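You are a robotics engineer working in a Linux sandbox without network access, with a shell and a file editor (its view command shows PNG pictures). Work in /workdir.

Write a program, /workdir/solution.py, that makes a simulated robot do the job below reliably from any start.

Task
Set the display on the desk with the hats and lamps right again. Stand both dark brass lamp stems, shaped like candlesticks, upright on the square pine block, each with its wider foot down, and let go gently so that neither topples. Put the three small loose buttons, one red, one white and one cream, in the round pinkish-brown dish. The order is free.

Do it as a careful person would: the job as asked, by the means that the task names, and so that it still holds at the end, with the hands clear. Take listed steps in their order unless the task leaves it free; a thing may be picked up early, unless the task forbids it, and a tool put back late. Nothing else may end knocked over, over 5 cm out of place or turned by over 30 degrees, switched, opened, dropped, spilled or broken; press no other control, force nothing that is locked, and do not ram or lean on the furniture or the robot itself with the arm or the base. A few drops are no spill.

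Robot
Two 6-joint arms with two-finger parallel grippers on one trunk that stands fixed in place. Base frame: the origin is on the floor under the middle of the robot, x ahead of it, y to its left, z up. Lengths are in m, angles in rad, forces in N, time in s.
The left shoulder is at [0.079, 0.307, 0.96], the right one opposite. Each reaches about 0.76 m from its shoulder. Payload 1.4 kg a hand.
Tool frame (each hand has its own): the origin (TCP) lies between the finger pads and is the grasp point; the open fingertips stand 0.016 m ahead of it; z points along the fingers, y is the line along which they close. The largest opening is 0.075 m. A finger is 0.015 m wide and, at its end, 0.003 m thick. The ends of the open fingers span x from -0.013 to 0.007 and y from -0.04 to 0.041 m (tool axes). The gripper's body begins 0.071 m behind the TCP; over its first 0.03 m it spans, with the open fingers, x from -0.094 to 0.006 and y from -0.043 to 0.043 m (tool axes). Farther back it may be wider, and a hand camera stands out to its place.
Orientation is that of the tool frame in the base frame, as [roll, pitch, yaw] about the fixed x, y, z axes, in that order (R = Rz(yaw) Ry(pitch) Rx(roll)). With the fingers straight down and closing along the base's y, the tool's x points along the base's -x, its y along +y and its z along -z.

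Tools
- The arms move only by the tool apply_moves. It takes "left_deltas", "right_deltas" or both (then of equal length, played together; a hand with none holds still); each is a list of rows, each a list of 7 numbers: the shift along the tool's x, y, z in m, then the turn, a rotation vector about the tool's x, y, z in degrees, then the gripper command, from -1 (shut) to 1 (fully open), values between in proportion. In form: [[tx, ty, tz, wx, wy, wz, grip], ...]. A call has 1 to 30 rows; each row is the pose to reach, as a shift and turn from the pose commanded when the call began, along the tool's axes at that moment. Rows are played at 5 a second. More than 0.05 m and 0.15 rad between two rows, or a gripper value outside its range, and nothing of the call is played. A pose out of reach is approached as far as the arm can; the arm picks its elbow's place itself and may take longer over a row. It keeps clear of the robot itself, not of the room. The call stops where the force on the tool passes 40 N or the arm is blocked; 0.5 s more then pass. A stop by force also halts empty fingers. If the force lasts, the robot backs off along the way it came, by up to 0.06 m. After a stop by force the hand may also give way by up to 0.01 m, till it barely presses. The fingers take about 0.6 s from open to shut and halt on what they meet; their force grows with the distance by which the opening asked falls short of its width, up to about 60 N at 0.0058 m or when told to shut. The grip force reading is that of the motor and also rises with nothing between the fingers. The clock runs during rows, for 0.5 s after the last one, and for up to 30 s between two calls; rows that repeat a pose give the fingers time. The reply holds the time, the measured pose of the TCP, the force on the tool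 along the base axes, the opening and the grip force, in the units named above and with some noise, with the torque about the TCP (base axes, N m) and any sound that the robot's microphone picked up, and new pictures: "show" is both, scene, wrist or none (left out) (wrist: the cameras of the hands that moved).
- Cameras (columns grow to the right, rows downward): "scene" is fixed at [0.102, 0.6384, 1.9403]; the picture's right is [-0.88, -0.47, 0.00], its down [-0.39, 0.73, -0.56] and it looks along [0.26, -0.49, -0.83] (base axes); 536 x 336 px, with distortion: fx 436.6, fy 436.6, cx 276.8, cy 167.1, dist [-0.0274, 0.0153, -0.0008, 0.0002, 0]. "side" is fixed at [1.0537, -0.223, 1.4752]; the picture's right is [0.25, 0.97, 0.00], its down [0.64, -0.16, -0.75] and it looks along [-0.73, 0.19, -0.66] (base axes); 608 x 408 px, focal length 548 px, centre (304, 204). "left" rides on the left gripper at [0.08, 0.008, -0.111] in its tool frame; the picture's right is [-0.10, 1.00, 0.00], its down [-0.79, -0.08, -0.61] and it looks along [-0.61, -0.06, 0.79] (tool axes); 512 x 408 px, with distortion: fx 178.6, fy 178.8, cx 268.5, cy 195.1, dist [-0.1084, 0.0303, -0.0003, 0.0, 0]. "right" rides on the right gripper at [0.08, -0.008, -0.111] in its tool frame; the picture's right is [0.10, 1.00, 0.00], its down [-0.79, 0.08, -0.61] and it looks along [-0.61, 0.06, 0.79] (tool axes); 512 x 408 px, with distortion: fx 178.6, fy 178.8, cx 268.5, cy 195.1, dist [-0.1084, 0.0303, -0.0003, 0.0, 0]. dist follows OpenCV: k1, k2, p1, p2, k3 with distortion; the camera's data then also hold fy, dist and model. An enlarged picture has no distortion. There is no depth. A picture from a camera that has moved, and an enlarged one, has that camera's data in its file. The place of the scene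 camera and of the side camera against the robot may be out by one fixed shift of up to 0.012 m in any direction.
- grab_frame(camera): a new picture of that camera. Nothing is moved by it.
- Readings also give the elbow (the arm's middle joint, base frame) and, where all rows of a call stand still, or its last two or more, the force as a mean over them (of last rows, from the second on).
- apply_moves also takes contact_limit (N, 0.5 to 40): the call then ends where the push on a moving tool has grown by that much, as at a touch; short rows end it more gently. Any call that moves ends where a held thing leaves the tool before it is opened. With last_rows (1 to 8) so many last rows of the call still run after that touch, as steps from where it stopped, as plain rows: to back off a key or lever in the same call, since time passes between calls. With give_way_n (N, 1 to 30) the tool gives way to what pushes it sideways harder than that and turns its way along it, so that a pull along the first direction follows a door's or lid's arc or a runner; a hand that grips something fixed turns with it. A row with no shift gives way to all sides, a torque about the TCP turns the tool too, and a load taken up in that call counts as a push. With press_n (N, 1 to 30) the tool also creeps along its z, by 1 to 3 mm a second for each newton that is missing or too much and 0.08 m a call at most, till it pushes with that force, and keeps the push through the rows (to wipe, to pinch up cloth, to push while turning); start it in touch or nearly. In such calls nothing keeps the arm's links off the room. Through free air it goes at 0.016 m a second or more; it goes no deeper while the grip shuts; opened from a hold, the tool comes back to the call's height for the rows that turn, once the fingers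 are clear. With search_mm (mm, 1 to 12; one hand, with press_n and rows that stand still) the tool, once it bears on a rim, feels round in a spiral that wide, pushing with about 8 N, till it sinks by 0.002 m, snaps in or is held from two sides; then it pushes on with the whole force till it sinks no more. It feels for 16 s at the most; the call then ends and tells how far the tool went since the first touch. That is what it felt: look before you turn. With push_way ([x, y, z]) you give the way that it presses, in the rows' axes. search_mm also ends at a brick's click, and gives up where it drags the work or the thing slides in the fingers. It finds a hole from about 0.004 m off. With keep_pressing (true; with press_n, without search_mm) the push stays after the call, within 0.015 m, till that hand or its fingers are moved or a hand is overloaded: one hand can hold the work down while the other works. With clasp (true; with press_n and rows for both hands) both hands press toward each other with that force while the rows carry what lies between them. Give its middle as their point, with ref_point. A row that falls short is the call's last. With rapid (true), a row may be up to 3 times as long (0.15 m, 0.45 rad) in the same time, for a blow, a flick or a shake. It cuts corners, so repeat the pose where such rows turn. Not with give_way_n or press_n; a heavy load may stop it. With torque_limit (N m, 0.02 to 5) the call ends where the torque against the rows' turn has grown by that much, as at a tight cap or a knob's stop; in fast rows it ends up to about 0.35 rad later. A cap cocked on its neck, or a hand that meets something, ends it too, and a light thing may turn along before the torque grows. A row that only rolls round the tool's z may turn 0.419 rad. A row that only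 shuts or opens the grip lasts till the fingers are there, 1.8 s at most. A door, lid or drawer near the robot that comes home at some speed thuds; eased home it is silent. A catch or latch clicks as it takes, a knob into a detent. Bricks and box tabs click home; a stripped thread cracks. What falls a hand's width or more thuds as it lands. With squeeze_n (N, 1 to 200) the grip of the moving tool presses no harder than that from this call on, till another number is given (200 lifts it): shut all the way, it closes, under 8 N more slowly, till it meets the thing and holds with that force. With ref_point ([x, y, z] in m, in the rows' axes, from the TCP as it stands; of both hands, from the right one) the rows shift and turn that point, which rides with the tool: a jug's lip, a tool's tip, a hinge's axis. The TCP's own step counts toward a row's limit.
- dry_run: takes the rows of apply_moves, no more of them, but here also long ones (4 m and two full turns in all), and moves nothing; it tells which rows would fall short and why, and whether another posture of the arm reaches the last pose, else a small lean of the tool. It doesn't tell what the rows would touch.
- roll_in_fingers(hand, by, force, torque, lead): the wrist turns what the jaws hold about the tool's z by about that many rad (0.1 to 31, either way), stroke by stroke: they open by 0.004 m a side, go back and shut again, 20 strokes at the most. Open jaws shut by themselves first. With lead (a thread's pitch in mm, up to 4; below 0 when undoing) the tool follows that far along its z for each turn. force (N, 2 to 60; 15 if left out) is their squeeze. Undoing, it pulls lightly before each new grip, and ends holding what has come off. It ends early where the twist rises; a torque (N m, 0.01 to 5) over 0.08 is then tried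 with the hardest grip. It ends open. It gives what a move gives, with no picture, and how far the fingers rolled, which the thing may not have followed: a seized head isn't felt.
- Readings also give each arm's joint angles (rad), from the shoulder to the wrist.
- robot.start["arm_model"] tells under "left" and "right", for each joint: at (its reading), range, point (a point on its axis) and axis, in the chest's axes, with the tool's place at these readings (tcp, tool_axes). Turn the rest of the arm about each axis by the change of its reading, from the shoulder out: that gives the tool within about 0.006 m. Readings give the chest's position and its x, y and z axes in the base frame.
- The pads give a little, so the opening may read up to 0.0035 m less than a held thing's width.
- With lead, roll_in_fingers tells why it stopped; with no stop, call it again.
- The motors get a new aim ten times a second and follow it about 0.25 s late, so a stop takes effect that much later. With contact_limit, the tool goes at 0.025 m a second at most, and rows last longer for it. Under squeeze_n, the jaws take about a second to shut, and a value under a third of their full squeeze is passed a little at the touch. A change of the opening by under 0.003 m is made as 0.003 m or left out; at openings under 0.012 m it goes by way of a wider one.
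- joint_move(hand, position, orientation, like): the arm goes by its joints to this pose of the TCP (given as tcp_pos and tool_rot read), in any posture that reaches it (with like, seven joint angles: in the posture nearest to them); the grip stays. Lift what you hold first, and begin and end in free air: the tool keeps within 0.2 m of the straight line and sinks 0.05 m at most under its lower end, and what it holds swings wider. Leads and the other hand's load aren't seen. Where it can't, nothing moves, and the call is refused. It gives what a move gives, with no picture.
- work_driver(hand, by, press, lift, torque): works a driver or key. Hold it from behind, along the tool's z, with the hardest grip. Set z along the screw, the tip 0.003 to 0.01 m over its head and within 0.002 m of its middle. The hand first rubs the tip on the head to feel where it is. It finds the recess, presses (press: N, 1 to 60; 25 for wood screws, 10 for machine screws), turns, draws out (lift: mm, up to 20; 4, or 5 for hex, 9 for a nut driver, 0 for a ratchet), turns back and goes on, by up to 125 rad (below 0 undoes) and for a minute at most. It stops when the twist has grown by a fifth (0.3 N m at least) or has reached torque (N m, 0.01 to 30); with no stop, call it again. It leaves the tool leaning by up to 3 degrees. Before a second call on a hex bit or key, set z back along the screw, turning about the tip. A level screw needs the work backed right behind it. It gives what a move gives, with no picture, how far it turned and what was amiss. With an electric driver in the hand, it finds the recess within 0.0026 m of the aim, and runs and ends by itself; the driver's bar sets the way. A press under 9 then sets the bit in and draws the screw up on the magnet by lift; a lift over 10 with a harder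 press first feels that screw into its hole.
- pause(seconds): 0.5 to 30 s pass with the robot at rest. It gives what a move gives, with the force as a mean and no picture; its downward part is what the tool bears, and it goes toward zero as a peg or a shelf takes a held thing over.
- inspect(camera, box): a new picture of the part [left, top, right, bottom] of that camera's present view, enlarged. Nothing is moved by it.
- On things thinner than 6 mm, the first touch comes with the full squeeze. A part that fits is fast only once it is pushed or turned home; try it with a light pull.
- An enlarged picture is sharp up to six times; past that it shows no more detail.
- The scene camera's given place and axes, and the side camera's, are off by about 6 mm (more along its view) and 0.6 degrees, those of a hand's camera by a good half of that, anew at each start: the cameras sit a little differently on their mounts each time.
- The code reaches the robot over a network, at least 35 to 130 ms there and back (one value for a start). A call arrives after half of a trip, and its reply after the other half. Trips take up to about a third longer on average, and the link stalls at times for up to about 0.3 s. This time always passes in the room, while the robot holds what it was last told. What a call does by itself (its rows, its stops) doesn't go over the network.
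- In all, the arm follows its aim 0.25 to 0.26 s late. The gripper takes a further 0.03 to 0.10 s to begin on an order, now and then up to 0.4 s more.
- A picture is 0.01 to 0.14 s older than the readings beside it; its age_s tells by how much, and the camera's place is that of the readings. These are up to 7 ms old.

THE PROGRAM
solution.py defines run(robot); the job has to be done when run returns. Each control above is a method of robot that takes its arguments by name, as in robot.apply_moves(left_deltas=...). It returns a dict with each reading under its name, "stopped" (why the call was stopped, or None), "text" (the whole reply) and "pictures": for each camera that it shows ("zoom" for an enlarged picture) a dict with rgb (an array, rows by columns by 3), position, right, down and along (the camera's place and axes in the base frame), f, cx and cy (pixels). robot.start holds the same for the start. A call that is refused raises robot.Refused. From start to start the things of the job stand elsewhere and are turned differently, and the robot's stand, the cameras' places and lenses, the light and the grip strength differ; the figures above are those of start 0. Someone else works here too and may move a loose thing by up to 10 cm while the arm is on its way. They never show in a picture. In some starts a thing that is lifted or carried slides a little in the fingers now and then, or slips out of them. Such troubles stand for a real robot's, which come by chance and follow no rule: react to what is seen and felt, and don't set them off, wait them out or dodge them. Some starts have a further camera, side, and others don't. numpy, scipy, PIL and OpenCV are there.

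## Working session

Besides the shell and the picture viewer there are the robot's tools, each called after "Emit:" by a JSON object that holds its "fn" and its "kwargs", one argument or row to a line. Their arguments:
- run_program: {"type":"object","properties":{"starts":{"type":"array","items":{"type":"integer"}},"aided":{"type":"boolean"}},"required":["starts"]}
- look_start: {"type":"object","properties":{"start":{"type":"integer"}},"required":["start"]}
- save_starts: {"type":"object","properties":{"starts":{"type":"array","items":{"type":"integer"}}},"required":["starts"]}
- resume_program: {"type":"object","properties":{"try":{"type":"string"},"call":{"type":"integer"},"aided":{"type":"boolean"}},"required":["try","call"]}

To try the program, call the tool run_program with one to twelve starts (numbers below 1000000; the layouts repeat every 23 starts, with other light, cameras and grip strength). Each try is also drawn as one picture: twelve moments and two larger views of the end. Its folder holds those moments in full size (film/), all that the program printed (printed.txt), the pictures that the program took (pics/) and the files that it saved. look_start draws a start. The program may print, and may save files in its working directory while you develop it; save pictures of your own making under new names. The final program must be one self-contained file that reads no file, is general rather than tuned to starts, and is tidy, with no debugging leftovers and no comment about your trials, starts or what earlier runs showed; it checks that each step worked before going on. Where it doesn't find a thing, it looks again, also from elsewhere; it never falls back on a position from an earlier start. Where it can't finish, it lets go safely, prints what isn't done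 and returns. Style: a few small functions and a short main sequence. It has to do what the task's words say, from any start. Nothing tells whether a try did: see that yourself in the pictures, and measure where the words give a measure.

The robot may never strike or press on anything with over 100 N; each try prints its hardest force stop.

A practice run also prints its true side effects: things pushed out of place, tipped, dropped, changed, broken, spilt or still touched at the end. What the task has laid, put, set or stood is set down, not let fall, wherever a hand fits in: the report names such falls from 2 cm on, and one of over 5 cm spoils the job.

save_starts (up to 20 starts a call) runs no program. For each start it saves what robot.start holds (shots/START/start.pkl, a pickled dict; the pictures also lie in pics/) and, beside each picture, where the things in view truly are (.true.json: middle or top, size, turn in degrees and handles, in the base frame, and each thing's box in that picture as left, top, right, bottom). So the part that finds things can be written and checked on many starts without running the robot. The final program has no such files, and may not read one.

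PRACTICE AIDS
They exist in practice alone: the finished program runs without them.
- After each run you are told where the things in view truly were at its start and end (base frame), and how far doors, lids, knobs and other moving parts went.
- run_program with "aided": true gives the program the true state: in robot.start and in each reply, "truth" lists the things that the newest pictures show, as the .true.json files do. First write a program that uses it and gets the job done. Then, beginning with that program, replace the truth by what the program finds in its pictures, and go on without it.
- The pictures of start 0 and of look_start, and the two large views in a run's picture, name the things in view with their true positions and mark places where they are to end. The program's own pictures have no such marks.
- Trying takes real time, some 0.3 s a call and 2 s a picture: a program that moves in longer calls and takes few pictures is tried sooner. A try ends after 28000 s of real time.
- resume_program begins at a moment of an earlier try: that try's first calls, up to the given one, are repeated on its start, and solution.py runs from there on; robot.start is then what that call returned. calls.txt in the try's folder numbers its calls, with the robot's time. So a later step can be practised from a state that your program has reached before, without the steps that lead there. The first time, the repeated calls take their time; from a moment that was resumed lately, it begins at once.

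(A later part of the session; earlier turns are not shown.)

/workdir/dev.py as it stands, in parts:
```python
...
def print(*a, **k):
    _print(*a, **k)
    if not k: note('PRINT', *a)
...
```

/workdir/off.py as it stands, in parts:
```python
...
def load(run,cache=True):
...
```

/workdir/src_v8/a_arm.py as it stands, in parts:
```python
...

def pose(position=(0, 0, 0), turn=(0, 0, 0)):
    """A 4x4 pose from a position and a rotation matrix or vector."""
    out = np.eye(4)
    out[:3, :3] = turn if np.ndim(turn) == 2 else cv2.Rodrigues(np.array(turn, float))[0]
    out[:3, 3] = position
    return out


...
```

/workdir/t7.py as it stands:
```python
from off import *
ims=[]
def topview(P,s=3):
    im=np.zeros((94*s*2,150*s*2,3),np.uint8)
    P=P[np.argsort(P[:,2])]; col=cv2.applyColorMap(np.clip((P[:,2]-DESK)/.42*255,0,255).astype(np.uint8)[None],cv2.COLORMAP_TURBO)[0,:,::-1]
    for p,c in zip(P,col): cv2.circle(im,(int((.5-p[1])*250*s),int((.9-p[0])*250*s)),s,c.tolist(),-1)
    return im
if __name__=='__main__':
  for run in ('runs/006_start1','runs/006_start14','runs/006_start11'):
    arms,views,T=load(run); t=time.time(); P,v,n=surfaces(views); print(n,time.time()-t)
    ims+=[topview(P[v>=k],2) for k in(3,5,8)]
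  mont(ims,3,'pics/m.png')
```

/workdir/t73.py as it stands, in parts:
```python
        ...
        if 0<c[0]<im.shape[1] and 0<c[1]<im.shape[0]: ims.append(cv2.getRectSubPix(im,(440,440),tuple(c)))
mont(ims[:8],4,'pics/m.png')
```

```bash
cd /workdir && cat src/c_see.py src/d_map.py
```

```text
# ---------------------------------------------------------------- finding things

def lathe(*profile):
    """The convex pieces of a round thing, from (height, radius) pairs."""
    angles = np.linspace(0, 2 * np.pi, 32, endpoint=False)
    rings = [np.column_stack([r * np.cos(angles), r * np.sin(angles), 0 * angles + z]) for z, r in profile]
    return [np.vstack(pair) for pair in zip(rings, rings[1:])]


COUNTS = {"block": 1, "dish": 1, "stem": 2, "button": 3}
SHAPES = {
    "button": lathe((0.0007, 0.0108), (0.0043, 0.0108)),
    "dish": lathe((0.021, 0.0488), (0.022, 0.0495)),  # its rim
    "block": [np.array(list(itertools.product((-0.0645, 0.0645), (-0.0645, 0.0645), (0.001, 0.034))))],
    "stem": lathe((0, 0.0215), (0.006, 0.0215), (0.014, 0.009), (0.052, 0.0078), (0.071, 0.015),
                  (0.09, 0.008), (0.131, 0.0093), (0.14, 0.0168), (0.145, 0.001)),
}
SKINS = {kind: skin(pieces) for kind, pieces in SHAPES.items()}
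SKINS["dish"] = SKINS["dish"][np.hypot(*SKINS["dish"].T[:2]) > 0.047]  # it is open at the top
BULGE = 0.071 * UP  # the middle of a stem


def tones(colours):
    """Brightness, redness and yellowness on a logarithmic scale."""
    return np.log(colours + 12) @ np.float32([[1 / 3, 3, 0], [1 / 3, -3, 2], [1 / 3, 0, -2]])


def outline(view, kind, frame):
    """Points on a thing's outline (its own frame) and their outward directions in the picture."""
    covered, points, normals = np.zeros_like(view.free), [], []
    for piece in SHAPES[kind]:
        flat = view.pixels(placed(frame, piece))
        order = cv2.convexHull(flat.astype(np.float32), returnPoints=False).ravel()
        cv2.fillConvexPoly(covered, (16 * flat[order]).astype(np.int32), 1, shift=4)
        order = np.append(order, order[0])
        sides = np.diff(flat[order], axis=0)
        run = np.append(0, np.cumsum(np.linalg.norm(sides, axis=1)))
        stops = np.arange(0, run[-1], np.clip(run[-1] / 100, 1.5, 8))
        points.append(np.transpose([np.interp(stops, run, column) for column in piece[order].T]))
        normals.append(unit(sides @ [[0, -1], [1, 0]])[np.searchsorted(run[:-1], stops, "right") - 1])
    points, normals = np.vstack(points), np.vstack(normals)
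    outside = view.pixels(placed(frame, points)) + 1.8 * normals
    seen = ndimage.map_coordinates(view.free & ~covered, outside.T[::-1], order=0) > 0
    return points[seen], normals[seen]


def edges(view, kind, frame, reach):
    """For each outline point: how far off (m) the nearest edge lies, its strength, and
    how the point moves toward it with a shift and turn of the thing."""
    points, normals = outline(view, kind, frame)
    if len(points) < 8:
        return np.zeros((0, 8))
    points = placed(frame, points)
    spots = view.pixels(points)
    slope = ((view.pixels(points[:, None] + 1e-4 * np.eye(3)) - spots[:, None]) * normals[:, None]).sum(2) * 1e4
    scale = np.linalg.norm(slope, axis=1, keepdims=True)
    steps = np.arange(-20, 21) * np.maximum(reach / 8, 0.5 / scale)
    across = (spots[:, None] + (steps * scale)[..., None] * normals[:, None]).astype(np.float32)
    profile = tones(cv2.remap(view.rgb.astype(np.float32), across, None, cv2.INTER_LINEAR, None, cv2.BORDER_REPLICATE))
    change = np.linalg.norm(ndimage.gaussian_filter(profile, (1, 1, 0), order=(0, 1, 0)), axis=2)
    change *= cv2.remap(view.free, across, None, cv2.INTER_NEAREST)
    peaks = change * (change == ndimage.maximum_filter1d(change, 3))
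    merit = peaks ** 2 / (peaks ** 2 + 0.04 ** 2) * np.exp(-0.5 * (steps / np.maximum(reach, 1 / scale)) ** 2)
    offsets = np.take_along_axis(steps, (merit * np.sqrt(peaks)).argmax(axis=1)[:, None], 1)
    return np.column_stack([offsets, merit.max(axis=1), slope / scale, np.cross(points - frame[:3, 3], slope / scale)])


def fitted(views, kind, frame, slack=(0.01, 0.01, 0.004, 0, 0, 0), reach=0.005):
    """The pose near frame in which the thing's outline lies on edges, and the share that does."""
    slack = np.array(slack)
    for width in np.geomspace(reach, 0.001, 6):
        rows = np.vstack(per_view := [edges(view, kind, frame, width) for view in views])
        if len(rows) < 20 or np.mean([len(part) > 0 for part in per_view]) < 0.25:
            return frame, 0.0
        offsets, merit, slopes, change = rows[:, 0], rows[:, 1], rows[:, 2:] * slack, np.zeros(6)
        for _ in range(4):
            weighted = slopes.T * merit * 30 / len(rows) / (width ** 2 + 4 * (offsets - slopes @ change) ** 2)
            change = np.linalg.solve(weighted @ slopes + np.eye(6), weighted @ offsets)
        shift, turn = np.split(change * slack, 2)
        frame = pose(frame[:3, 3] + shift, pose(turn=turn)[:3, :3] @ frame[:3, :3])
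    return frame, merit.mean()


def edge_field(image, floor):
    """Edges as complex numbers: their size saturates at 1, their angle is twice the edge's."""
    along_x, along_y = np.gradient(np.atleast_3d(cv2.GaussianBlur(image, (0, 0), 0.7)), axis=(0, 1))
    field = ((along_x + 1j * along_y) ** 2).sum(axis=2)
    return field / (np.abs(field) + floor ** 2)


def level_grid(height, step):
    x, y = np.meshgrid(np.arange(0.24, 0.86, step), np.arange(-0.62, 0.46, step), indexing="ij")
    return np.stack([x, y, np.full_like(x, height)], axis=-1)


def guesses(views, kind, rests, count):
    """The poses, of those given at x = y = 0, whose outline from above best matches the edges."""
    corners = placed(rests[0], np.vstack(SHAPES[kind]))
    widths = np.hypot(*corners.T[:2])
    grid = level_grid(corners[widths > widths.max() - 1e-4, 2].max(), 0.002)
    field, seen_by = 0, 0.1 * len(views)
    for view in views:
        colours, seen = view.colours(grid)
        seen &= unit(view.camera[:3, 3] - grid)[..., 2] > 0.35
        field, seen_by = field + seen * edge_field(tones(colours), 0.06), seen_by + seen
    best, turn = -np.inf, 0
    for number, rest in enumerate(rests):
        shape = np.zeros((111, 111), np.float32)
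        for piece in SHAPES[kind]:
            cells = (placed(rest, piece)[:, 1::-1] / 0.002 + 55) * 16
            cv2.fillConvexPoly(shape, cv2.convexHull(cells.astype(np.int32)), 1, shift=4)
        pattern = edge_field(shape, 1).conj()[::-1, ::-1]
        score = fftconvolve(field / seen_by, pattern / np.abs(pattern).sum(), "same").real
        best, turn = np.maximum(score, best), np.where(score > best, number, turn)
    peaks = sorted(zip(*np.nonzero(best == ndimage.maximum_filter(best, 11))), key=lambda cell: -best[cell])
    return [pose(grid[cell] * [1, 1, 0]) @ rests[turn[cell]] for cell in peaks[:count]]


def tint(views, kind, frame, scale):
    """The median tones on a thing (scale under 1) or round it (over 1)."""
    points = np.vstack([scale * piece + (1 - scale) * piece.mean(axis=0) for piece in SHAPES[kind]])
    colours = [seen[0][seen[1]] for seen in (view.colours(placed(frame, points)[None]) for view in views)]
    return np.median(tones(np.vstack([*colours, np.zeros(3)])), axis=0)


def likeness(views, kind, frame):
    """How well the colours at a place suit a thing of this kind, from 0 to 1."""
    bright, red, yellow = tint(views, kind, frame, 0.6)
    if kind == "button" and bright > 4.1 and red < 0.75:
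        return min(1, 0.7 + 0.65 * (tint(views, kind, frame, 1.45)[1] - red))
    return {"button": red > 1.6, "stem": yellow > 0.2, "dish": bright > 3.5 and red > 0.15, "block": True}[kind]


@dataclass(eq=False)
class Thing:
    """A thing of the job. Its frame has the origin in the middle of its underside."""

    kind: str
    frame: np.ndarray
    merit: float = 0.0  # the share of its outline that lies on edges in the pictures
    seen: bool = True

    @property
    def points(self):
        return placed(self.frame, SKINS[self.kind])

    @property
    def toppled(self):
        return self.kind == "stem" and self.frame[2, 2] < 0.9

    @property
    def opening(self):
        """How wide the fingers open to go round it."""
        return 0.038 if self.kind == "button" else 0.048 if self.toppled else 0.068


def find(views, kind, height=DESK, lying=False):
    """The things of a kind that rest at about this height, the surest first."""
    rests, slants, sway = [np.eye(4)], [np.eye(4)], (0, 0, 0)
    if kind == "block":
        rests, sway = spins(3)[:30], (0, 0, 0.05)
    if lying:
        rests, sway = spins(5) @ pose([-0.07, 0, 0.0215], [0, 1.607, 0]), (0.1, 0.1, 0.1)
        slants = [pose(BULGE, [0, end + slant, 0]) @ pose(-BULGE) for end in (0, np.pi) for slant in (-0.25, 0, 0.25)]
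    frames = guesses(views, kind, pose(height * UP) @ rests, 5 if lying else 5 * COUNTS[kind] + 2)
    return confirmed(views, kind, [frame @ slant for frame in frames for slant in slants], sway)


def confirmed(views, kind, frames, sway=(0, 0, 0)):
    """The things of a kind that the pictures show near these poses, the surest first."""
    fits = [fitted(views, kind, frame, (0.01, 0.01, 0.01, *sway)) for frame in frames]
    found = [Thing(kind, frame, merit * likeness(views, kind, frame)) for frame, merit in fits]
    return surest([thing for thing in found if thing.merit > (0.555 if kind == "stem" else 0.48)])


def surest(things):
    """The things by falling merit, without those that lie where a surer one does."""
    kept = []
    for thing in sorted(things, key=lambda thing: -thing.merit):
        if all(np.linalg.norm((thing.points - other.points).mean(axis=0)) > 0.018 for other in kept):
            kept.append(thing)
    return kept


def level(arms, views, things):
    """Lift and tilt the arms' common frame so that these things stand at the desk's height."""
    feet = np.array([thing.frame[:3, 3] for thing in things])
    middle = feet.mean(axis=0)
    moments = (feet - middle).T @ (feet - middle)
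    slope = np.linalg.solve(moments[:2, :2] + 0.005 * np.eye(2), moments[:2, 2])
    for arm in arms:
        arm.base = pose([*middle[:2], DESK], [-slope[1], slope[0], 0]) @ pose(-middle) @ arm.base
    for view in views:
        view.locate()


# ---------------------------------------------------------------- mapping obstacles

STEREO_LENS = np.array([[200, 0, 360], [0, 200, 200], [0, 0, 1]])  # of the rectified pictures


def disparity(*pictures):
    """Each pixel's shift between two rectified pictures, matched in two overlapping halves to save memory."""
    matcher = cv2.StereoSGBM_create(0, 160, 5, 300, 2400, disp12MaxDiff=1, uniquenessRatio=8,
                                    speckleWindowSize=100, speckleRange=2, mode=cv2.STEREO_SGBM_MODE_HH)
    pair = np.sqrt(255 * np.array(pictures)).astype(np.uint8)
    return np.vstack([matcher.compute(*pair[:, :220])[:200], matcher.compute(*pair[:, -220:])[-200:]]) / 16


def depth_maps(views):
    """A camera pose and a depth picture (0 where unknown) for each good stereo pair."""
    columns, rows = np.meshgrid(np.arange(620), np.arange(400))
    rays = np.dstack([columns, rows, np.ones(rows.shape)]) @ np.linalg.inv(STEREO_LENS).T
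    for pair in itertools.permutations(views, 2):
        origin, base = pair[0].camera[:3, 3], gap(pair[0].camera, pair[1].camera)[0]
        down = np.cross(unit([0.55, -0.1, DESK + 0.1] - origin), unit(base))
        if 0.04 < np.linalg.norm(base) < 0.18 and np.linalg.norm(down) > 0.7:
            axes = unit(np.array([base, down, np.cross(base, down)]))
            (one, seen), (other, also) = (view.colours(view.camera[:3, 3] + rays @ axes) for view in pair)
            shift = disparity(one, other)
            seen &= (shift > 1) & np.take_along_axis(also, (columns - 1 - shift).astype(int).clip(0), 1)
            yield pose(origin, axes.T), np.float32(seen * STEREO_LENS[0, 0] * np.linalg.norm(base) / shift.clip(1))


def votes(points, camera, depths):
    """Which of a 2-D array of points a depth picture finds filled, and which it sees through."""
    local = cv2.transform(points, STEREO_LENS @ np.linalg.inv(camera)[:3])
    seen = cv2.remap(depths, local[..., :2] / local[..., 2:].clip(1e-3), None, cv2.INTER_NEAREST)
    beyond = np.where(seen > 0, seen - local[..., 2], -1)
    return np.uint16([np.abs(beyond + 0.012) < 0.012, beyond > 0])


def fixtures(views, things, cell=0.006):
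    """Points, apart from these things, that many depth pictures find filled and few see through."""
    grid = np.stack(np.mgrid[0.2:0.86:cell, -0.62:0.46:cell, DESK + 0.02:1.22:cell], axis=-1, dtype=np.float32)
    filled, free = sum(votes(grid.reshape(len(grid), -1, 3), *picture) for picture in depth_maps(views))
    share = ndimage.gaussian_filter((filled / (filled + free + 4)).reshape(grid.shape[:3]), 0.7)
    solid = share > 0.35
    for thing in things:
        solid[solid] = KDTree(thing.points).query(grid[solid], distance_upper_bound=0.02)[0] > 0.018
    lumps = ndimage.label(solid)[0]
    return grid[solid & (np.bincount(lumps.ravel())[lumps] > 150)]


def wire_shade(solid):
    """Points on the shade of the leftmost lamp, whose wires are too thin to show in a depth picture."""
    tall = solid[solid[:, 2] > DESK + 0.125]
    lamp = tall[tall[:, 1] > tall[:, 1].max() - 0.12]
    return skin(lathe((0.24, 0.082), (0.36, 0.06)), 0.008) + [*lamp[:, :2].mean(axis=0), DESK]
```

```bash
cd /workdir && cat src/e_plan.py src/f_job.py
```

```text
# ---------------------------------------------------------------- the desk and ways over it

# Where the right hand looks from (the left one mirrored): x, y, z, heading, tilt, roll.
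LOOKOUTS = [(0.33, -0.22, 1.04, 0, 15, 0), (0.40, -0.20, 1.03, -10, 15, 0), (0.42, -0.12, 1.00, -40, 12, 0),
            (0.36, -0.12, 1.12, 20, 30, 0), (0.42, -0.03, 0.98, 10, 15, 0), (0.40, 0.04, 1.03, -10, 38, 0),
            (0.42, -0.02, 0.99, 35, 70, 0), (0.33, -0.08, 0.99, 70, 25, 0), (0.42, -0.15, 1.02, -5, 55, -30),
            (0.30, -0.15, 1.02, 20, 20, 30)]
# Trial shifts for the three stops of a way: none at first, then of mixed sizes, mostly up and back.
BENDS = (np.random.default_rng(0).normal([-0.2, 0, 0.4], 0.6, (300, 3, 3)).T * (np.arange(300) % 12) ** 2 / 1200).T
# Heights above the desk at which each kind of thing is sought.
RISES = {"block": [0], "dish": [0], "stem": [0, 0.015, 0.035], "button": [0, 0.015, 0.035]}
STRIDES = {"stem": 0.04, "button": 0.015}  # how high the hand hovers before it takes or puts a thing
HOSTS = {"stem": "block", "button": "dish"}  # where each thing belongs


class Desk:
    """What is known of the desk: the things of the job, and all else as obstacles."""

    def __init__(self, robot):
        self.arms = [Arm(robot, side) for side in ("right", "left")]
        self.things, self.fixtures = [], np.zeros((0, 3))
        self.dished = 0  # how many buttons have been let go in the dish
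        self.grips_tried = []  # so that a second attempt prefers another grip
        self.blanks = []  # where a thing seemed to be but could not be got at

    def all(self, kind):
        return [thing for thing in self.things if thing.kind == kind]

    def other(self, arm):
        return self.arms[arm is self.arms[0]]

    def host(self, kind):
        for host in self.all(HOSTS[kind]):
            return host
        raise Setback(f"the {HOSTS[kind]} is not to be seen")

    def is_home(self, thing):
        """Whether a button is in the dish, or a stem stands upright with its whole foot on the block."""
        for host in self.all(HOSTS[thing.kind]):
            local = np.linalg.inv(host.frame) @ thing.frame
            if thing.kind == "button":
                return np.linalg.norm(local[:2, 3]) < 0.035 and local[2, 3] < 0.02
            return (np.abs(local[:3, 3] - 0.035 * UP) < [0.042, 0.042, 0.01]).all() and local[2, 2] > 0.985
        return False

    def at_home(self, kind):
        """How many are in place. Stems have to be seen there; buttons may hide each other in the dish."""
        if kind == "stem":
            return sum(stem.seen and self.is_home(stem) for stem in self.all(kind))
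        plain = [self.is_home(button) for button in self.all(kind) if button.merit > 0.67]
        return min(max(plain.count(True), self.dished), COUNTS[kind] - plain.count(False))

    def height(self, thing):
        """How far the thing is above the desk or the block."""
        lowest = min(thing.frame[:3, 3], *thing.points, key=lambda point: point[2])
        on_block = any(np.abs(placed(np.linalg.inv(block.frame), lowest)[:2]).max() < 0.067
                       for block in self.all("block") if thing.kind != "block")
        return lowest[2] - DESK - 0.035 * on_block

    def park(self, arm):
        with contextlib.suppress(Setback):
            self.travel(arm, arm.posture(arm.rest)[0])

    def survey(self, lookouts, attempt):
        """Pictures of the desk from many sides, from other places at each attempt."""
        views, aside = [], pose([0.025 * np.sin(2 * attempt), 0.04 * np.sin(attempt), 0])
        for arm in self.arms:
            self.park(arm)
            views.append(arm.look())
        for arm, mirror in zip(self.arms, (1, -1)):
            for number, (x, y, z, heading, tilt, roll) in enumerate(lookouts):
                lookout = aside @ hand_pose([x, mirror * y, z], mirror * heading, tilt, mirror * roll)
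                choices = np.array([lookout, offset(lookout, up=0.04)])
                for clear in choices[self.room(arm, arm.solve(choices, arm.rest)[0], self.obstacles(arm)) > 0.035][:1]:
                    with contextlib.suppress(Setback):
                        self.travel(arm, clear)
                    views.append(arm.look())
                    if number % 3 == 1:
                        views.append(arm.look(placed(arm.tool, [[0.13, -0.13, 0.2], [-0.16, 0.13, 0.2]])))
            self.park(arm)
        return views

    def explore(self):
        """Calibrate the arms, find the things and map what stands round them."""
        for attempt in range(3):
            views, self.things = self.survey(LOOKOUTS, -attempt), []
            calibrate(self.arms, views)
            for kinds in (["block"], ["block", "stem", "button"]):
                if found := [thing for kind in kinds for thing in find(views, kind)[:COUNTS[kind]]]:
                    level(self.arms, views, found)
            self.take_stock(views)
            if len(self.things) == sum(COUNTS.values()):
                break
        solid = fixtures(views, self.things)
        self.fixtures = np.vstack([solid, wire_shade(solid)])

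    def likelihood(self, thing):
        """Under 1 for a find that rests on neither desk nor block, or where one was sought in vain."""
        vain = sum(distance(thing.frame, blank) < 0.015 for blank in self.blanks)
        return 0.8 ** (abs(self.height(thing)) > 0.008) * 0.85 ** vain

    def take_stock(self, views):
        """Note where the things are now. One that is hidden is taken to be where it was last seen."""
        for kind, count in COUNTS.items():
            unmoved = confirmed(views, kind, [old.frame for old in self.all(kind)])
            found = unmoved + [thing for lying in {False, kind == "stem"} for rise in RISES[kind]
                               for thing in find(views, kind, DESK + rise, lying)]
            for thing in found:
                thing.merit *= self.likelihood(thing) * (1.1 if thing in unmoved else 1)
            hidden = [Thing(kind, old.frame, 0.4, seen=False) for old in self.all(kind)
                      if all(distance(old.frame, new.frame) > 0.015 for new in found)]
            found = surest(found + hidden)[:count]
            self.things = [thing for thing in self.things if thing.kind != kind] + found
            for view, thing in itertools.product(views, found if kind == "stem" else []):
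                view.hide(thing.points)

    def obstacles(self, arm, spared=(), parked=False):
        """All that an arm has to keep clear of, with the other arm as it is or as it will be when parked."""
        other = self.other(arm)
        joints = other.rest if parked else other.joints
        middles = np.vstack([*other.links(joints), placed(other.posture(joints)[0], other.body()[::10])])
        return KDTree(np.vstack([self.fixtures, *(middles + 0.05 * way for way in (*np.eye(3), *-np.eye(3))),
                                 *(thing.points for thing in self.things if thing not in spared)]))

    def room(self, arm, joints, obstacles, opening=None, close=False):
        """For each posture, the least distance from the arm and its load to an obstacle.
        In close work, and with a button, it counts the more the nearer a part is to the fingertips."""
        body = arm.body(opening)
        points = placed(arm.posture(joints)[0], body)
        gain = 2 if close else 0.7 * (arm.load is not None and arm.load.kind == "button")
        free = obstacles.query(points, distance_upper_bound=0.05)[0]
        free *= 1 + gain * np.exp(-np.linalg.norm(body - [0, 0, 0.016], axis=1) / 0.04)
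        above = points[..., 2] - DESK + (np.where(body[:, 2] < -0.04, 0.005, 1) if close else -0.005)
        forearm = obstacles.query(arm.links(joints))[0].min(axis=(0, 2)) - 0.042
        return np.min([free.min(axis=1), above.min(axis=1), forearm], axis=0).clip(0, 0.05)

    def travel(self, arm, target):
        """Bring the hand to a pose, on a way that is bent till it clears everything and keeps a load low."""
        goal = arm.aim(target)
        if np.abs(goal - arm.joints).max() < 0.05:
            return
        obstacles, ends = self.obstacles(arm), np.array([arm.joints, goal])
        at_ends, tools = 0.85 * self.room(arm, ends, obstacles), arm.posture(ends)[0]
        stops, least, direct = np.linspace(*ends, 7)[1::2], np.inf, len(arm.path([goal]))
        for bend in BENDS:
            trial = arm.solve(np.array([*map(pose, bend)]) @ arm.posture(stops)[0], stops)[0]
            along = arm.posture(path := arm.path([*trial, goal]))[0]
            needed = (at_ends + 0.15 * distance(along[:, None], tools)).min(axis=1).clip(0, 0.03)
            risks = (needed - self.room(arm, path, obstacles)).clip(0) / (needed + 0.003)
            rises = (along[:, 2, 3] - tools[:, 2, 3].max() - 0.01).clip(0) * bool(arm.load)
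            cost = risks @ risks + 2 * risks.max() ** 2 + 100 * rises @ rises + 0.003 * (len(path) - direct)
            if cost < least:
                stops, least, worst = trial, cost, risks.max()
            if cost < 0.02:
                break
        if worst > 0.5:
            raise Setback("there is no clear way")
        arm.follow(arm.path([*stops, goal]))

    def clear_stops(self, arm, targets, margin):
        """Joint angles for the first pose, and for the next ones as far as there is room."""
        stops, reached = arm.solve(np.array(targets), arm.joints)
        clear = np.minimum.accumulate(reached & (self.room(arm, stops, self.obstacles(arm)) > margin))
        return stops[:max(1, clear.sum())]

    def withdraw(self, arm):
        """Lift the hand and draw it back; with a load, only a little."""
        steps = [(0.022, 0), (0.022, 0.03), (0.022, 0.08), (0.05, 0.08)][:2 if arm.load else 4]
        arm.follow(arm.path(self.clear_stops(arm, [offset(arm.tool, *step) for step in steps], 0.003), pace=0.012))

    def hoist(self, arm):
        """Lift a stem and at the same time bring it in from the desk's edge."""
        targets = [pose([ahead, 0, 0.052]) @ arm.tool for ahead in (0, 0.008, 0.016, 0.024)]
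        arm.follow(arm.path(self.clear_stops(arm, targets, 0.019)[-1:], pace=0.012))

    def rate(self, arm, targets, thing, spared):
        """How well the arm can get at, back off from and rise from each pose: 1 at best."""
        obstacles, joints, rating = self.obstacles(arm, spared, parked=True), arm.rest, np.ones(len(targets))
        for step in STRIDES[thing.kind] * np.array([(0, 0), (1, 0), (0, 1), (0, 2), (1, 2)]):
            joints, reached = arm.solve(offset(targets, *step), joints)
            rating = np.minimum(rating * reached, 1.6 * (joints[:, ELBOW] - STRETCHED))  # a stretched arm is unsteady
            if rating.any():
                room = self.room(arm, joints[rating > 0], obstacles, thing.opening, close=True)
                rating[rating > 0] = np.minimum(rating[rating > 0], 1 - np.exp((0.002 - room) / 0.012)).clip(0)
        return rating


# ---------------------------------------------------------------- the job

ATTEMPTS = 14
SEATS = {"stem": 0.035, "button": 0.004}  # the height of the block's top and of the dish's floor
SQUEEZES = {"stem": 40, "button": 15}
WIDTHS = {"stem": (0.014, 0.042), "button": (0.0012, 0.025)}  # the openings at which a thing is held
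LOOSE = {"stem": 0.068, "button": 0.031}  # the opening at which the fingers are just clear of it
LEAST_MERITS = {"block": 0.65, "dish": 0.6, "stem": 0.58, "button": 0.72}  # to count as seen in a close look
END_FOR_END = pose(2 * BULGE, [0, np.pi, 0])  # swaps a stem's foot and cap
FINGERTIPS = list(itertools.product((-0.0055, 0.0035), (-0.017, 0.017), [0.016]))  # their corners round a button


def holds(thing):
    """Poses of the hand on a thing, each to be spun round its axis, and how much each is liked."""
    if thing.kind == "button":
        return [(pose(turn=[lean, 0, 0]) @ hand_pose([0, 0, 0], 0, tilt) @ pose([0.002 - tilt / 8000, 0, -0.016]),
                 1 - (tilt / 90) ** 2 * (1 + 20 * abs(lean)))
                for lean in (0, -0.04, 0.04, -0.08, 0.08) for tilt in (0, 10, -10, 20, -20, 30, -30, -35, 37, -38)]
    if thing.toppled:
        return [(hand_pose(BULGE, 0, tilt) @ pose([0, 0, -0.006]), 1) for tilt in (75, 85, -50, -65, -78)]
    return [(hand_pose([0, 0, 0.14], 0, tilt) @ pose([0.045, 0, 0.04]), 1 - abs(tilt - 50) / 150)
            for tilt in (20, 35, 50, 60, 70)]


def spots(desk, kind):
    """Poses, relative to its host, in which a thing may be let go, and how much each is liked."""
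    if kind == "stem":
        frames = np.vstack(spins(90)[:, None] @ pose([0.026, 0.026, SEATS[kind] + 0.006]) @ spins(10))
        ahead = (desk.host(kind).frame @ frames)[:, 0, 3]
        return frames, 1 + 2 * (ahead - ahead.max())
    tips = [pose([0, 0, 0.007 * abs(tip)], [0, tip, 0]) for tip in (-1.3, -1, -0.7, -0.35, 0, 0.35)]
    third = spins(120)[sum(map(desk.is_home, desk.all(kind)))]
    frames = np.vstack(third @ pose([0.012, 0, SEATS[kind] + 0.006]) @ spins(10)[:, None] @ tips)
    return frames, frames[:, 2, 2] ** 0.5


def comfort(arm, targets):
    """Near 1 where the arm reaches straight ahead and the fingers close level and across it."""
    ahead, closing = arm.outward(targets), targets[:, :3, 1]
    return 0.6 + 0.3 * ahead[:, 0] + 0.1 * np.cross(ahead, closing)[:, 2] - 1.5 * np.abs(closing[:, 2])


def best_put(desk, arm, load):
    """The rating of the best spot in which to let go of a load, and that spot."""
    frames, liking = spots(desk, load.kind)
    targets = desk.host(load.kind).frame @ frames @ np.linalg.inv(load.frame)
    spared = desk.all("block" if load.kind == "stem" else "button")
    rating = desk.rate(arm, targets, Thing(load.kind, frames[0]), spared)
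    rating *= liking * comfort(arm, targets)
    return rating.max(), frames[rating.argmax()]


def best_take(desk, thing):
    """The arm and hold that are best for taking a thing and for putting it in its place.
    The thing's frame is spun to suit the hold."""
    options, frames = [], thing.frame @ spins(3)
    for (hold, liking), arm in itertools.product(holds(thing), desk.arms):
        if any(option[0] > liking for option in options):
            continue
        targets = frames @ hold
        rating = desk.rate(arm, targets, thing, [thing]) * liking * comfort(arm, targets)
        if thing.toppled:
            rating *= placed(targets, arm.body(thing.opening))[..., 2].min(axis=1) > DESK - 0.003
        for tried in desk.grips_tried:
            rating[(distance(targets, tried) < 0.02) & (np.linalg.norm(gap(targets, tried)[1], axis=1) < 0.4)] *= 0.8
        if thing.kind == "stem" and rating.any():
            rating *= best_put(desk, arm, Thing("stem", np.linalg.inv(hold)))[0]
        options.append((rating.max(), arm, hold, frames[rating.argmax()]))
    rating, arm, hold, thing.frame = max(options, key=lambda option: option[0])
    if rating < 0.02:
        raise Setback(f"there is no room to take the {thing.kind}")
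    return arm, hold


def best_fit(view, thing, shifts, slack):
    return max((fitted([view], thing.kind, pose(shift) @ thing.frame, slack) for shift in shifts),
               key=lambda fit: fit[1])


def sight(arm, thing):
    """Look at a thing closely and note where it is, unless the hand hides it."""
    view = arm.look(thing.points)
    if arm.load:
        view.hide(placed(arm.tool, arm.load.points))
    if len(outline(view, thing.kind, thing.frame)[0]) < 25:
        return
    slack = np.array([0.004, 0.004, 0.003 * (thing.kind != "button"), 0, 0, 0])  # too small to tell its distance
    shifts = np.unique(1.25 * slack[:3] * list(itertools.product((-1, 0, 1), repeat=3)), axis=0)
    frame, thing.merit = best_fit(view, thing, shifts, slack)
    if thing.toppled and best_fit(view, Thing("stem", thing.frame @ END_FOR_END), shifts, slack)[1] > thing.merit:
        thing.frame = thing.frame @ END_FOR_END
        raise Setback("the stem lies the other way round")
    if thing.merit < LEAST_MERITS[thing.kind]:
        raise Setback(f"the {thing.kind} is not seen where it was")
    thing.frame = frame


def feels_load(arm):
    least, most = WIDTHS[arm.load.kind]
    return least < arm.width < most


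def check_load(arm):
    """Feel that the load is held, and see whether a stem has slid down, or slid and swung."""
    thing = arm.carried()
    if not feels_load(arm):
        raise Setback(f"the {thing.kind} is not in the fingers")
    if thing.kind == "button":
        return
    view, slides = arm.look(thing.points - 0.02 * UP), np.outer(range(7), -0.008 * UP)
    frame, merit = best_fit(view, thing, slides[:5], (0.0015, 0.0015, 0.002, 0, 0, 0))
    if swung := merit < 0.52:
        slides = np.vstack([slides, slides - 0.015 * arm.tool[:3, 2]])
        frame, merit = best_fit(view, thing, slides, (0.004, 0.004, 0.004, 0.04, 0.04, 0))
    if merit > 0.5 and thing.frame[2, 3] - frame[2, 3] > 0.005:
        arm.load.frame = np.linalg.inv(arm.tool) @ frame
    if swung:
        raise Setback("the stem has shifted in the fingers")


def touch_down(arm, rows, slant=0):
    """Sink to a light touch. A slant of 1 makes up for the wrist's swing when it is relieved of a stem."""
    way = -unit(arm.tool[2, :3] * [1 + slant, 1, 1])
    arm.play(np.zeros((rows, 6)), press_n=2, push_way=way.tolist())


def straddle(arm, button, hold):
    """Stand the fingertips on the desk right beside a button. The touch pushes the soft arm outward."""
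    lead = 0.005 * UP - 0.0015 * arm.outward(button.frame)
    for _ in range(4):
        arm.reach(pose(lead) @ button.frame @ hold)
        touch_down(arm, rows=4)
        arm.opening = LOOSE["button"]
        touch_down(arm, rows=4)
        between = (arm.tool @ np.linalg.inv(hold))[:3, 3]
        lead += [0.6, 0.6, 0] * (button.frame[:3, 3] - between)
        button.frame = pose((placed(arm.tool, FINGERTIPS)[:, 2].min() - button.frame[2, 3]) * UP) @ button.frame
        sight(arm, button)
        if (np.abs((button.frame[:3, 3] - between) @ button.frame[:3, :2]) < [0.0035, 0.005]).all():
            return
        arm.opening = button.opening
        arm.follow(arm.path([arm.aim(offset(arm.tool, 0.022, back)) for back in (0, 0.025)]))
    raise Setback("the fingers do not come to stand beside the button")


def take(desk, thing):
    """Pick a thing up; returns the arm that holds it."""
    desk.blanks.append(thing.frame)
    (arm, hold), stride = best_take(desk, thing), STRIDES[thing.kind]
    desk.park(desk.other(arm))
    arm.grip(thing.opening)
    desk.grips_tried.append(thing.frame @ hold)
    desk.travel(arm, offset(thing.frame @ hold, stride, 2 * stride))
    sight(arm, thing)
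    desk.blanks.pop()
    if thing.kind == "button":
        straddle(arm, thing, hold)
    else:
        arm.reach(offset(thing.frame @ hold, back=0.025), 0.003)
        sight(arm, thing)
        arm.reach(thing.frame @ hold)
    desk.things.remove(thing)
    arm.load, arm.origin = Thing(thing.kind, np.linalg.inv(hold)), thing.frame
    arm.grip(0, squeeze_n=SQUEEZES[thing.kind])
    if thing.kind == "stem":
        desk.hoist(arm)
    else:
        desk.withdraw(arm)
    return arm


def put(desk, arm):
    """Carry what the arm holds to its place, set it down and back off."""
    kind, host = arm.load.kind, desk.host(arm.load.kind)
    check_load(arm)
    rating, spot = best_put(desk, arm, arm.load)
    if rating < 0.02:
        raise Setback(f"there is no room to put the {kind} down")
    desk.travel(arm, offset(host.frame @ spot @ np.linalg.inv(arm.load.frame), STRIDES[kind]))
    sight(arm, host)
    check_load(arm)
    arm.reach(host.frame @ spot @ np.linalg.inv(arm.load.frame), 0.003)
    if kind == "stem":
        touch_down(arm, rows=6, slant=1)
    else:
        sight(arm, host)
    check_load(arm)
    if not desk.is_home(thing := arm.carried()):
        raise Setback(f"the {kind} did not come down in its place")
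    thing.frame = pose([*thing.frame[:2, 3], host.frame[2, 3] + SEATS[kind]])
    desk.things.append(thing)
    release(desk, arm)
    sight(arm, thing)


def release(desk, arm):
    """Open the fingers slowly and draw them back."""
    thing, arm.load = arm.carried(), None
    if thing.kind == "button" and distance(thing.frame, desk.host("button").frame) < 0.04:
        desk.dished = desk.at_home("button") + 1
    arm.grip(LOOSE[thing.kind], rows=6)
    desk.withdraw(arm)


def put_back(desk, arm):
    """Set a load down where it came from, unless it is in its place already."""
    with contextlib.suppress(Setback):
        check_load(arm)
    with contextlib.suppress(Setback):
        thing = arm.carried()
        if feels_load(arm) and distance(thing.frame, arm.origin) > 0.02 and not desk.is_home(thing):
            above = offset(arm.origin @ np.linalg.inv(arm.load.frame), desk.height(thing).clip(0.022, 0.04))
            desk.travel(arm, above)
            arm.reach(above, 0.005)
    with contextlib.suppress(Setback):
        if feels_load(arm) and desk.height(arm.carried()) > 0.003:
            touch_down(arm, rows=25)
    release(desk, arm)


def recover(desk):
    """After a setback, empty the hands and bring them into free air."""
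    for arm in desk.arms:
        with contextlib.suppress(Setback):
            if arm.load:
                put_back(desk, arm)
            elif desk.room(arm, arm.joints[None], desk.obstacles(arm)) < 0.025:
                desk.withdraw(arm)


def strays(desk, kind):
    """The things of a kind that are seen out of place, those nearest their place first."""
    found = [thing for thing in desk.all(kind) if thing.seen and not desk.is_home(thing) and desk.all(HOSTS[kind])]
    return sorted(found[:COUNTS[kind] - desk.at_home(kind)],
                  key=lambda thing: distance(thing.frame, desk.host(kind).frame))


def undone(desk):
    return [f"{desk.at_home(kind)} of {COUNTS[kind]} {kind}s are in place at the {host}"
            for kind, host in HOSTS.items() if desk.at_home(kind) < COUNTS[kind]]


def run(robot):
    desk = Desk(robot)
    desk.explore()
    for attempt in range(ATTEMPTS):
        todo = strays(desk, "stem") + strays(desk, "button")
        try:
            for thing in todo[::-1] if attempt % 4 == 3 else todo:
                put(desk, take(desk, thing))
        except Setback as setback:
            print(f"Looking again: {setback}")
            recover(desk)
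        desk.take_stock(desk.survey(LOOKOUTS[attempt % 2::2], attempt))
        if not undone(desk):
            return
    print("Not done: only", " and ".join(undone(desk)))
```

```bash
cd /workdir && ls runs/023_start134/pics | grep png | tr '\n' ' ' | fold -w 220 | head -30; wc -l runs/023_start134/calls.txt; tail -3 runs/023_start134/calls.txt | cut -c1-200; cat dev.py; cat rp.py; cat build.sh; df -h /workdir | tail -1
```

```text
000_left.png 000_right.png 000_scene.png 000_side.png 001_right.png 002_left.png 004_right.png 006_right.png 007_zoom.png 010_right.png 012_right.png 015_right.png 016_zoom.png 018_right.png 022_right.png 025_right.png 0
26_zoom.png 028_right.png 031_right.png 035_left.png 037_left.png 038_zoom.png 041_left.png 043_left.png 046_left.png 047_zoom.png 050_left.png 052_left.png 053_zoom.png 056_left.png 058_left.png 064_zoom.png 069_zoom.pn
g 075_zoom.png 078_zoom.png 079_zoom.png 084_zoom.png 088_zoom.png 093_zoom.png 098_zoom.png 104_zoom.png 108_zoom.png 109_zoom.png 114_zoom.png 118_zoom.png 123_zoom.png 130_zoom.png 133_right.png 134_left.png 136_right
.png 139_right.png 140_zoom.png 142_right.png 144_right.png 146_right.png 147_zoom.png 151_left.png 153_left.png 154_zoom.png 156_left.png 160_left.png 162_left.png 163_zoom.png 168_zoom.png 171_right.png 172_left.png 17
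5_right.png 177_right.png 178_zoom.png 179_right.png 181_right.png 183_right.png 184_zoom.png 187_left.png 190_left.png 191_zoom.png 193_left.png 195_left.png 197_left.png 198_zoom.png 203_zoom.png 206_right.png 207_left
.png 209_right.png 211_right.png 212_zoom.png 215_right.png 218_right.png 220_right.png 221_zoom.png 224_left.png 226_left.png 227_zoom.png 230_left.png 232_left.png 234_left.png 235_zoom.png 241_zoom.png 247_zoom.png 25
3_zoom.png 256_zoom.png 259_zoom.png 262_zoom.png 269_zoom.png 278_zoom.png 283_zoom.png 286_zoom.png 289_zoom.png 292_zoom.png 303_zoom.png 306_right.png 307_left.png 309_right.png 311_right.png 312_zoom.png 314_right.p
ng 316_right.png 319_right.png 320_zoom.png 323_left.png 325_left.png 326_zoom.png 328_left.png 330_left.png 331_zoom.png 336_zoom.png 343_zoom.png 346_right.png 347_left.png 349_right.png 351_right.png 352_zoom.png 354_
right.png 357_right.png 359_right.png 360_zoom.png 363_left.png 364_left.png 365_zoom.png 367_left.png 369_left.png 370_zoom.png 375_zoom.png 378_right.png 379_left.png 381_right.png 383_right.png 384_zoom.png 386_right.
png 388_right.png 390_right.png 391_zoom.png 394_left.png 396_left.png 397_zoom.png 400_left.png 402_left.png 403_zoom.png 407_zoom.png 415_zoom.png 418_right.png 419_left.png 421_right.png 423_right.png 424_zoom.png 426
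_right.png 428_right.png 430_right.png 431_zoom.png 434_left.png 436_left.png 437_zoom.png 439_left.png 442_left.png 444_left.png 445_zoom.png 449_zoom.png 458_zoom.png 461_right.png 462_left.png 464_right.png 466_right.
png 467_zoom.png 468_right.png 470_right.png 472_right.png 473_zoom.png 476_left.png 478_left.png 479_zoom.png 481_left.png 484_left.png 486_left.png 487_zoom.png 492_zoom.png 499_zoom.png 502_right.png 503_left.png 505_
right.png 507_right.png 508_zoom.png 511_right.png 514_right.png 516_right.png 517_zoom.png 520_left.png 522_left.png 523_zoom.png 525_left.png 527_left.png 529_left.png 530_zoom.png 535_zoom.png 538_right.png 539_left.p
ng 541_right.png 543_right.png 544_zoom.png 546_right.png 548_right.png 550_right.png 551_zoom.png 554_left.png 556_left.png 557_zoom.png 559_left.png 561_left.png 562_zoom.png 567_zoom.png 573_zoom.png 576_right.png 577
_left.png 579_right.png 581_right.png 582_zoom.png 584_right.png 587_right.png 589_right.png 590_zoom.png 593_left.png 594_left.png 595_zoom.png 596_left.png 598_left.png 600_left.png 601_zoom.png 606_zoom.png 612_zoom.p
ng 615_right.png 616_left.png 618_right.png 620_right.png 621_zoom.png 623_right.png 625_right.png 627_right.png 628_zoom.png 631_left.png 633_left.png 634_zoom.png 636_left.png 638_left.png 639_zoom.png 641_right.png 64
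3_left.png 645_right.png 647_right.png 648_zoom.png 650_right.png 652_right.png 654_right.png 655_zoom.png 658_left.png 660_left.png 661_zoom.png 663_left.png 665_left.png 667_left.png 668_zoom.png 673_zoom.png 676_right
.png 677_left.png 679_right.png 681_right.png 682_zoom.png 683_right.png 685_right.png 687_right.png 688_zoom.png 691_left.png 693_left.png 694_zoom.png 696_left.png 698_left.png 699_zoom.png 648 runs/023_start134/calls.txt
646 1655.0 s grab_frame
647 1655.0 s inspect
648 1659.3 s apply_moves


# ================= development wrapper
import pickle, sys, time, traceback
np.set_printoptions(precision=1, suppress=True, linewidth=220)
_log = open('log.txt', 'w'); _calls = []; _desk = []; _snaps = []
def note(*a): print(*a, file=_log, flush=True)
def _ht(T):
    y=T[:3,1];h=np.arctan2(-y[0],y[1]);f=np.array([np.cos(h),np.sin(h),0])
    return f"h{np.degrees(h):.0f} t{np.degrees(np.arctan2(T[:3,2]@f,-T[2,2])):.1f} l{np.degrees(y[2]):.1f}"
class Rec:
    def __init__(s, r): s.r = r; s.start = r.start; s.Refused = r.Refused
    def __getattr__(s, name):
        def call(**k):
            rep = getattr(s.r, name)(**k); _calls.append((name, k, rep))
            st = [f.name for f in traceback.extract_stack()[:-1] if f.name not in ('play','follow','w','run','<module>','_run_code')][-2:]
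            if name == 'dry_run' or 'survey' in [f.name for f in traceback.extract_stack()] and not rep['stopped']: return rep
            side = k.get('camera') or k.get('hand') or ('left' if 'left_deltas' in k else 'right')
            arm = [a for a in _desk[0].arms if a.side == side][0]
            if name == 'apply_moves':
                T = arm.posture(np.array(rep[side + '_joint angles']))[0]
                note(len(_calls), f"{rep['clock']:.0f}s", '/'.join(st), side[0], len(k[side + '_deltas']), T[:3, 3] * 1000, _ht(T), f"w{rep[side+'_grip_width']*1000:.1f} g{rep[side+'_grip_force']:.0f}", np.round(rep[side + '_contact_force']).astype(int), rep['stopped'] or '')
            elif rep.get('truth'):
                c = [t for t in rep['truth'] if 'stem' in t['name'] or 'button' in t['name']]
                if c:
                    t = min(c, key=lambda t: np.linalg.norm(t['centre'] - arm.tool[:3, 3])); note(len(_calls), '     true', t['name'][-10:], np.array(t['centre']) * 1000, 'tilt', t['tilt'])
            return rep
        return call
def _wrap(name, show, owner=None):
    f = getattr(owner, name) if owner else globals()[name]
    def w(*a, **k):
        t = time.time(); out = f(*a, **k); msg = show(a, out)
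        if msg is not None: note('  ', name, msg, f'({time.time()-t:.0f}s)')
        return out
    setattr(owner, name, w) if owner else globals().__setitem__(name, w)
def _snap(d):
    _snaps.append(dict(n=len(_calls), loads=[a.load and (a.load.kind, a.load.frame) for a in d.arms], fixtures=d.fixtures, things=[(t.kind, t.frame) for t in d.things], arms=[(a.errors, a.base) for a in d.arms]))
_wrap('__init__', lambda a, o: _desk.append(a[0]), Desk)
_wrap('calibrate', lambda a, o: o)
_wrap('take_stock', lambda a, o: _snap(a[0]) or f'{len(a[1])}v ' + '; '.join(f"{t.kind} {t.frame[:3,3]*1000} up{t.frame[2,2]:.2f} m{t.merit:.2f}" for t in a[0].things), Desk)
_wrap('best_take', lambda a, o: _snap(a[0]) or f"{a[1].kind} {o[0].side} {(a[1].frame@o[1])[:3,3]*1000} {_ht(a[1].frame@o[1])} rate {a[0].rate(o[0], (a[1].frame@o[1])[None], a[1], [a[1]])[0]:.2f}")
_wrap('best_fit', lambda a, o: f"{sys._getframe(2).f_code.co_name} {a[1].kind} shift {(o[0]-a[1].frame)[:3,3]*1000} m{o[1]:.2f}")
_wrap('straddle', lambda a, o: f"{(np.linalg.inv(a[0].tool@np.linalg.inv(a[2]))@a[1].frame)[:3,3]*1000}")
_wrap('best_put', lambda a, o: (_snap(a[0]) or f'{o[0]:.2f}') if a[1].load else None)
_wrap('reach', lambda a, o: f"miss {gap(a[1],a[0].tool)[0]*1000} {np.degrees(gap(a[1],a[0].tool)[1])}", Arm)
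_run = run
_print = print
def print(*a, **k):
    _print(*a, **k)
    if not k: note('PRINT', *a)
def run(robot):
    t = time.time()
    try: _run(Rec(robot))
    except Exception: print(traceback.format_exc()[-700:])
    _snap(_desk[0]); note('real', time.time() - t)
    pickle.dump((robot.start, _calls, _snaps), open('log.pkl', 'wb'))
"""replay helpers for runs with log.pkl=(start,calls,snaps)"""
from off import *
from t7 import topview
from t11 import ht
class Run:
    def __init__(s,run):
        s.name=run; s.start,s.calls,s.snaps=pickle.load(open(run+'/log.pkl','rb')); s.desk=Desk(s); s.at(10**6)
    def at(s,n):
        d=s.desk; sn=([x for x in s.snaps if x['n']<=n] or s.snaps[:1])[-1]
        d.fixtures=s.snaps[-1]['fixtures']; d.things=[Thing(*t) for t in sn['things']]
        rep=([c[2] for c in s.calls[:n] if c[0]=='apply_moves'] or [s.start])[-1]
        for a,(e,b) in zip(d.arms,sn['arms']): a.set_errors(e); a.base=b; a.reply=dict(rep)
        for a,l in zip(d.arms,sn.get('loads',[None,None])): a.load=l and Thing(*l)
        return d
    def view(s,n):
        name,k,rep=s.calls[n-1]; d=s.at(n)
        return View([a for a in d.arms if a.side==k['camera']][0],list(rep['pictures'].values())[0])
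    def pics(s,a=0,b=10**6): return [n for n,c in enumerate(s.calls,1) if c[0] in('inspect','grab_frame') and a<n<=b]
    def truth(s,n): return s.calls[n-1][2].get('truth')
def stocks(r):
    """(call number, views) of each stock-taking, with the desk as before it"""
    L=open(r.name+'/log.txt').read().split('\n'); kinds=[l.split()[0] for l in L if l.split()[:1] in (['take_stock'],['best_take'],['best_put'])]
    return [r.snaps[i]['n'] for i,k in enumerate(kinds) if k=='take_stock']
def stock_views(r,n):
    P=r.pics(0,n); first=max(a for a,b in zip(P,P[1:]) if r.calls[a-1][0]==r.calls[b-1][0]=='grab_frame' and (r.calls[a-1][1]['camera'],r.calls[b-1][1]['camera'])==('right','left') and any(r.calls[c-1][1]['camera']=='right' for c in P if c>b))
    views=[]
    for k in r.pics(first-1,n):
        d=r.at(n); rep=([c[2] for c in r.calls[:k] if c[0]=='apply_moves'] or [r.start])[-1]
        for x in d.arms: x.reply=dict(rep)
        views.append(View(d.arms[r.calls[k-1][1]['camera']=='left'],list(r.calls[k-1][2]['pictures'].values())[0]))
    return views
cat src/*.py > solution.py; [ "$1" = final ] || cat dev.py $1 >> solution.py; python -c "import solution"
/dev/vda        252G   12G   70G  15% /
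```

View /workdir/runs/023_start134/film.png

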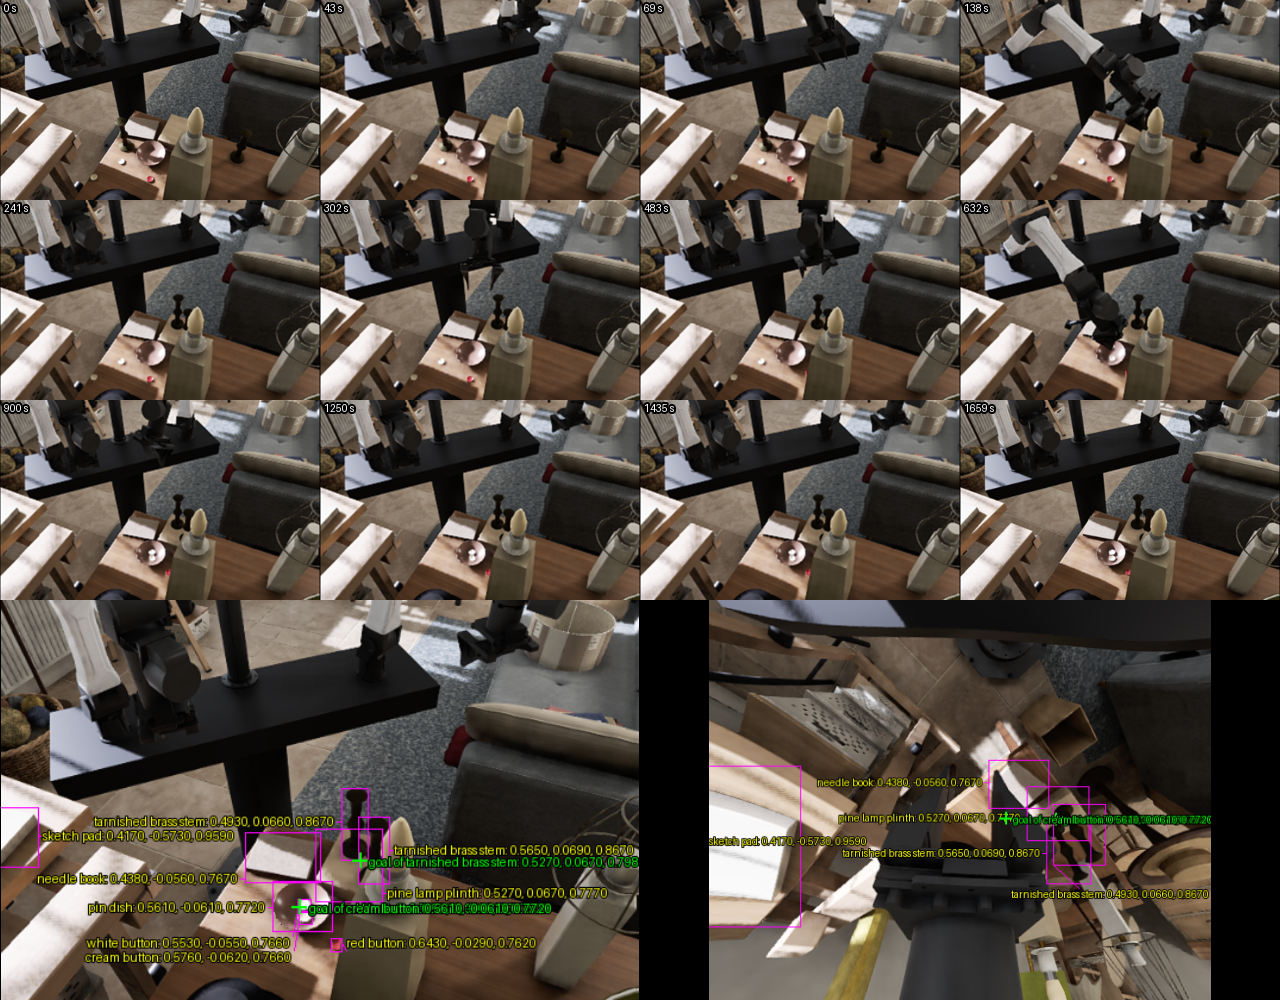

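```bash
cd /workdir && cat > t80.py <<'E'
import cv2,json,sys,numpy as np
run=sys.argv[1]; ims=[]
for n in sys.argv[2:]:
    im=cv2.resize(cv2.imread(f'{run}/pics/{int(n):03d}_zoom.png'),(320,255)); j=json.load(open(f'{run}/pics/{int(n):03d}_zoom.json'))
    c=j.get('camera',j) if isinstance(j.get('camera',j),dict) else j
    try:
        H,W=cv2.imread(f'{run}/pics/{int(n):03d}_zoom.png').shape[:2]
        d=np.array(c['along'])+np.array(c['right'])*(W/2-c['cx'])/c['f']+np.array(c['down'])*(H/2-c['cy'])/c['f']; p=np.array(c['position']); q=p+d*(0.762-p[2])/d[2]
        s=f"{q[0]:.3f},{q[1]:.3f}"
    except Exception as e: s=''; print(j); 
    cv2.putText(im,f'{n} {s}',(4,16),0,.55,(0,255,0),2); ims.append(im)
while len(ims)%5: ims.append(0*ims[0])
cv2.imwrite('pics/m.png',np.vstack([np.hstack(ims[i:i+5]) for i in range(0,len(ims),5)]))
E
python t80.py runs/023_start134 123 130 168 203 241 247 269 278 303 336 343 375 407 415 449 458 492 499 535 673 2>&1 | head -5 | cut -c1-600
```

```text
(no output)
```

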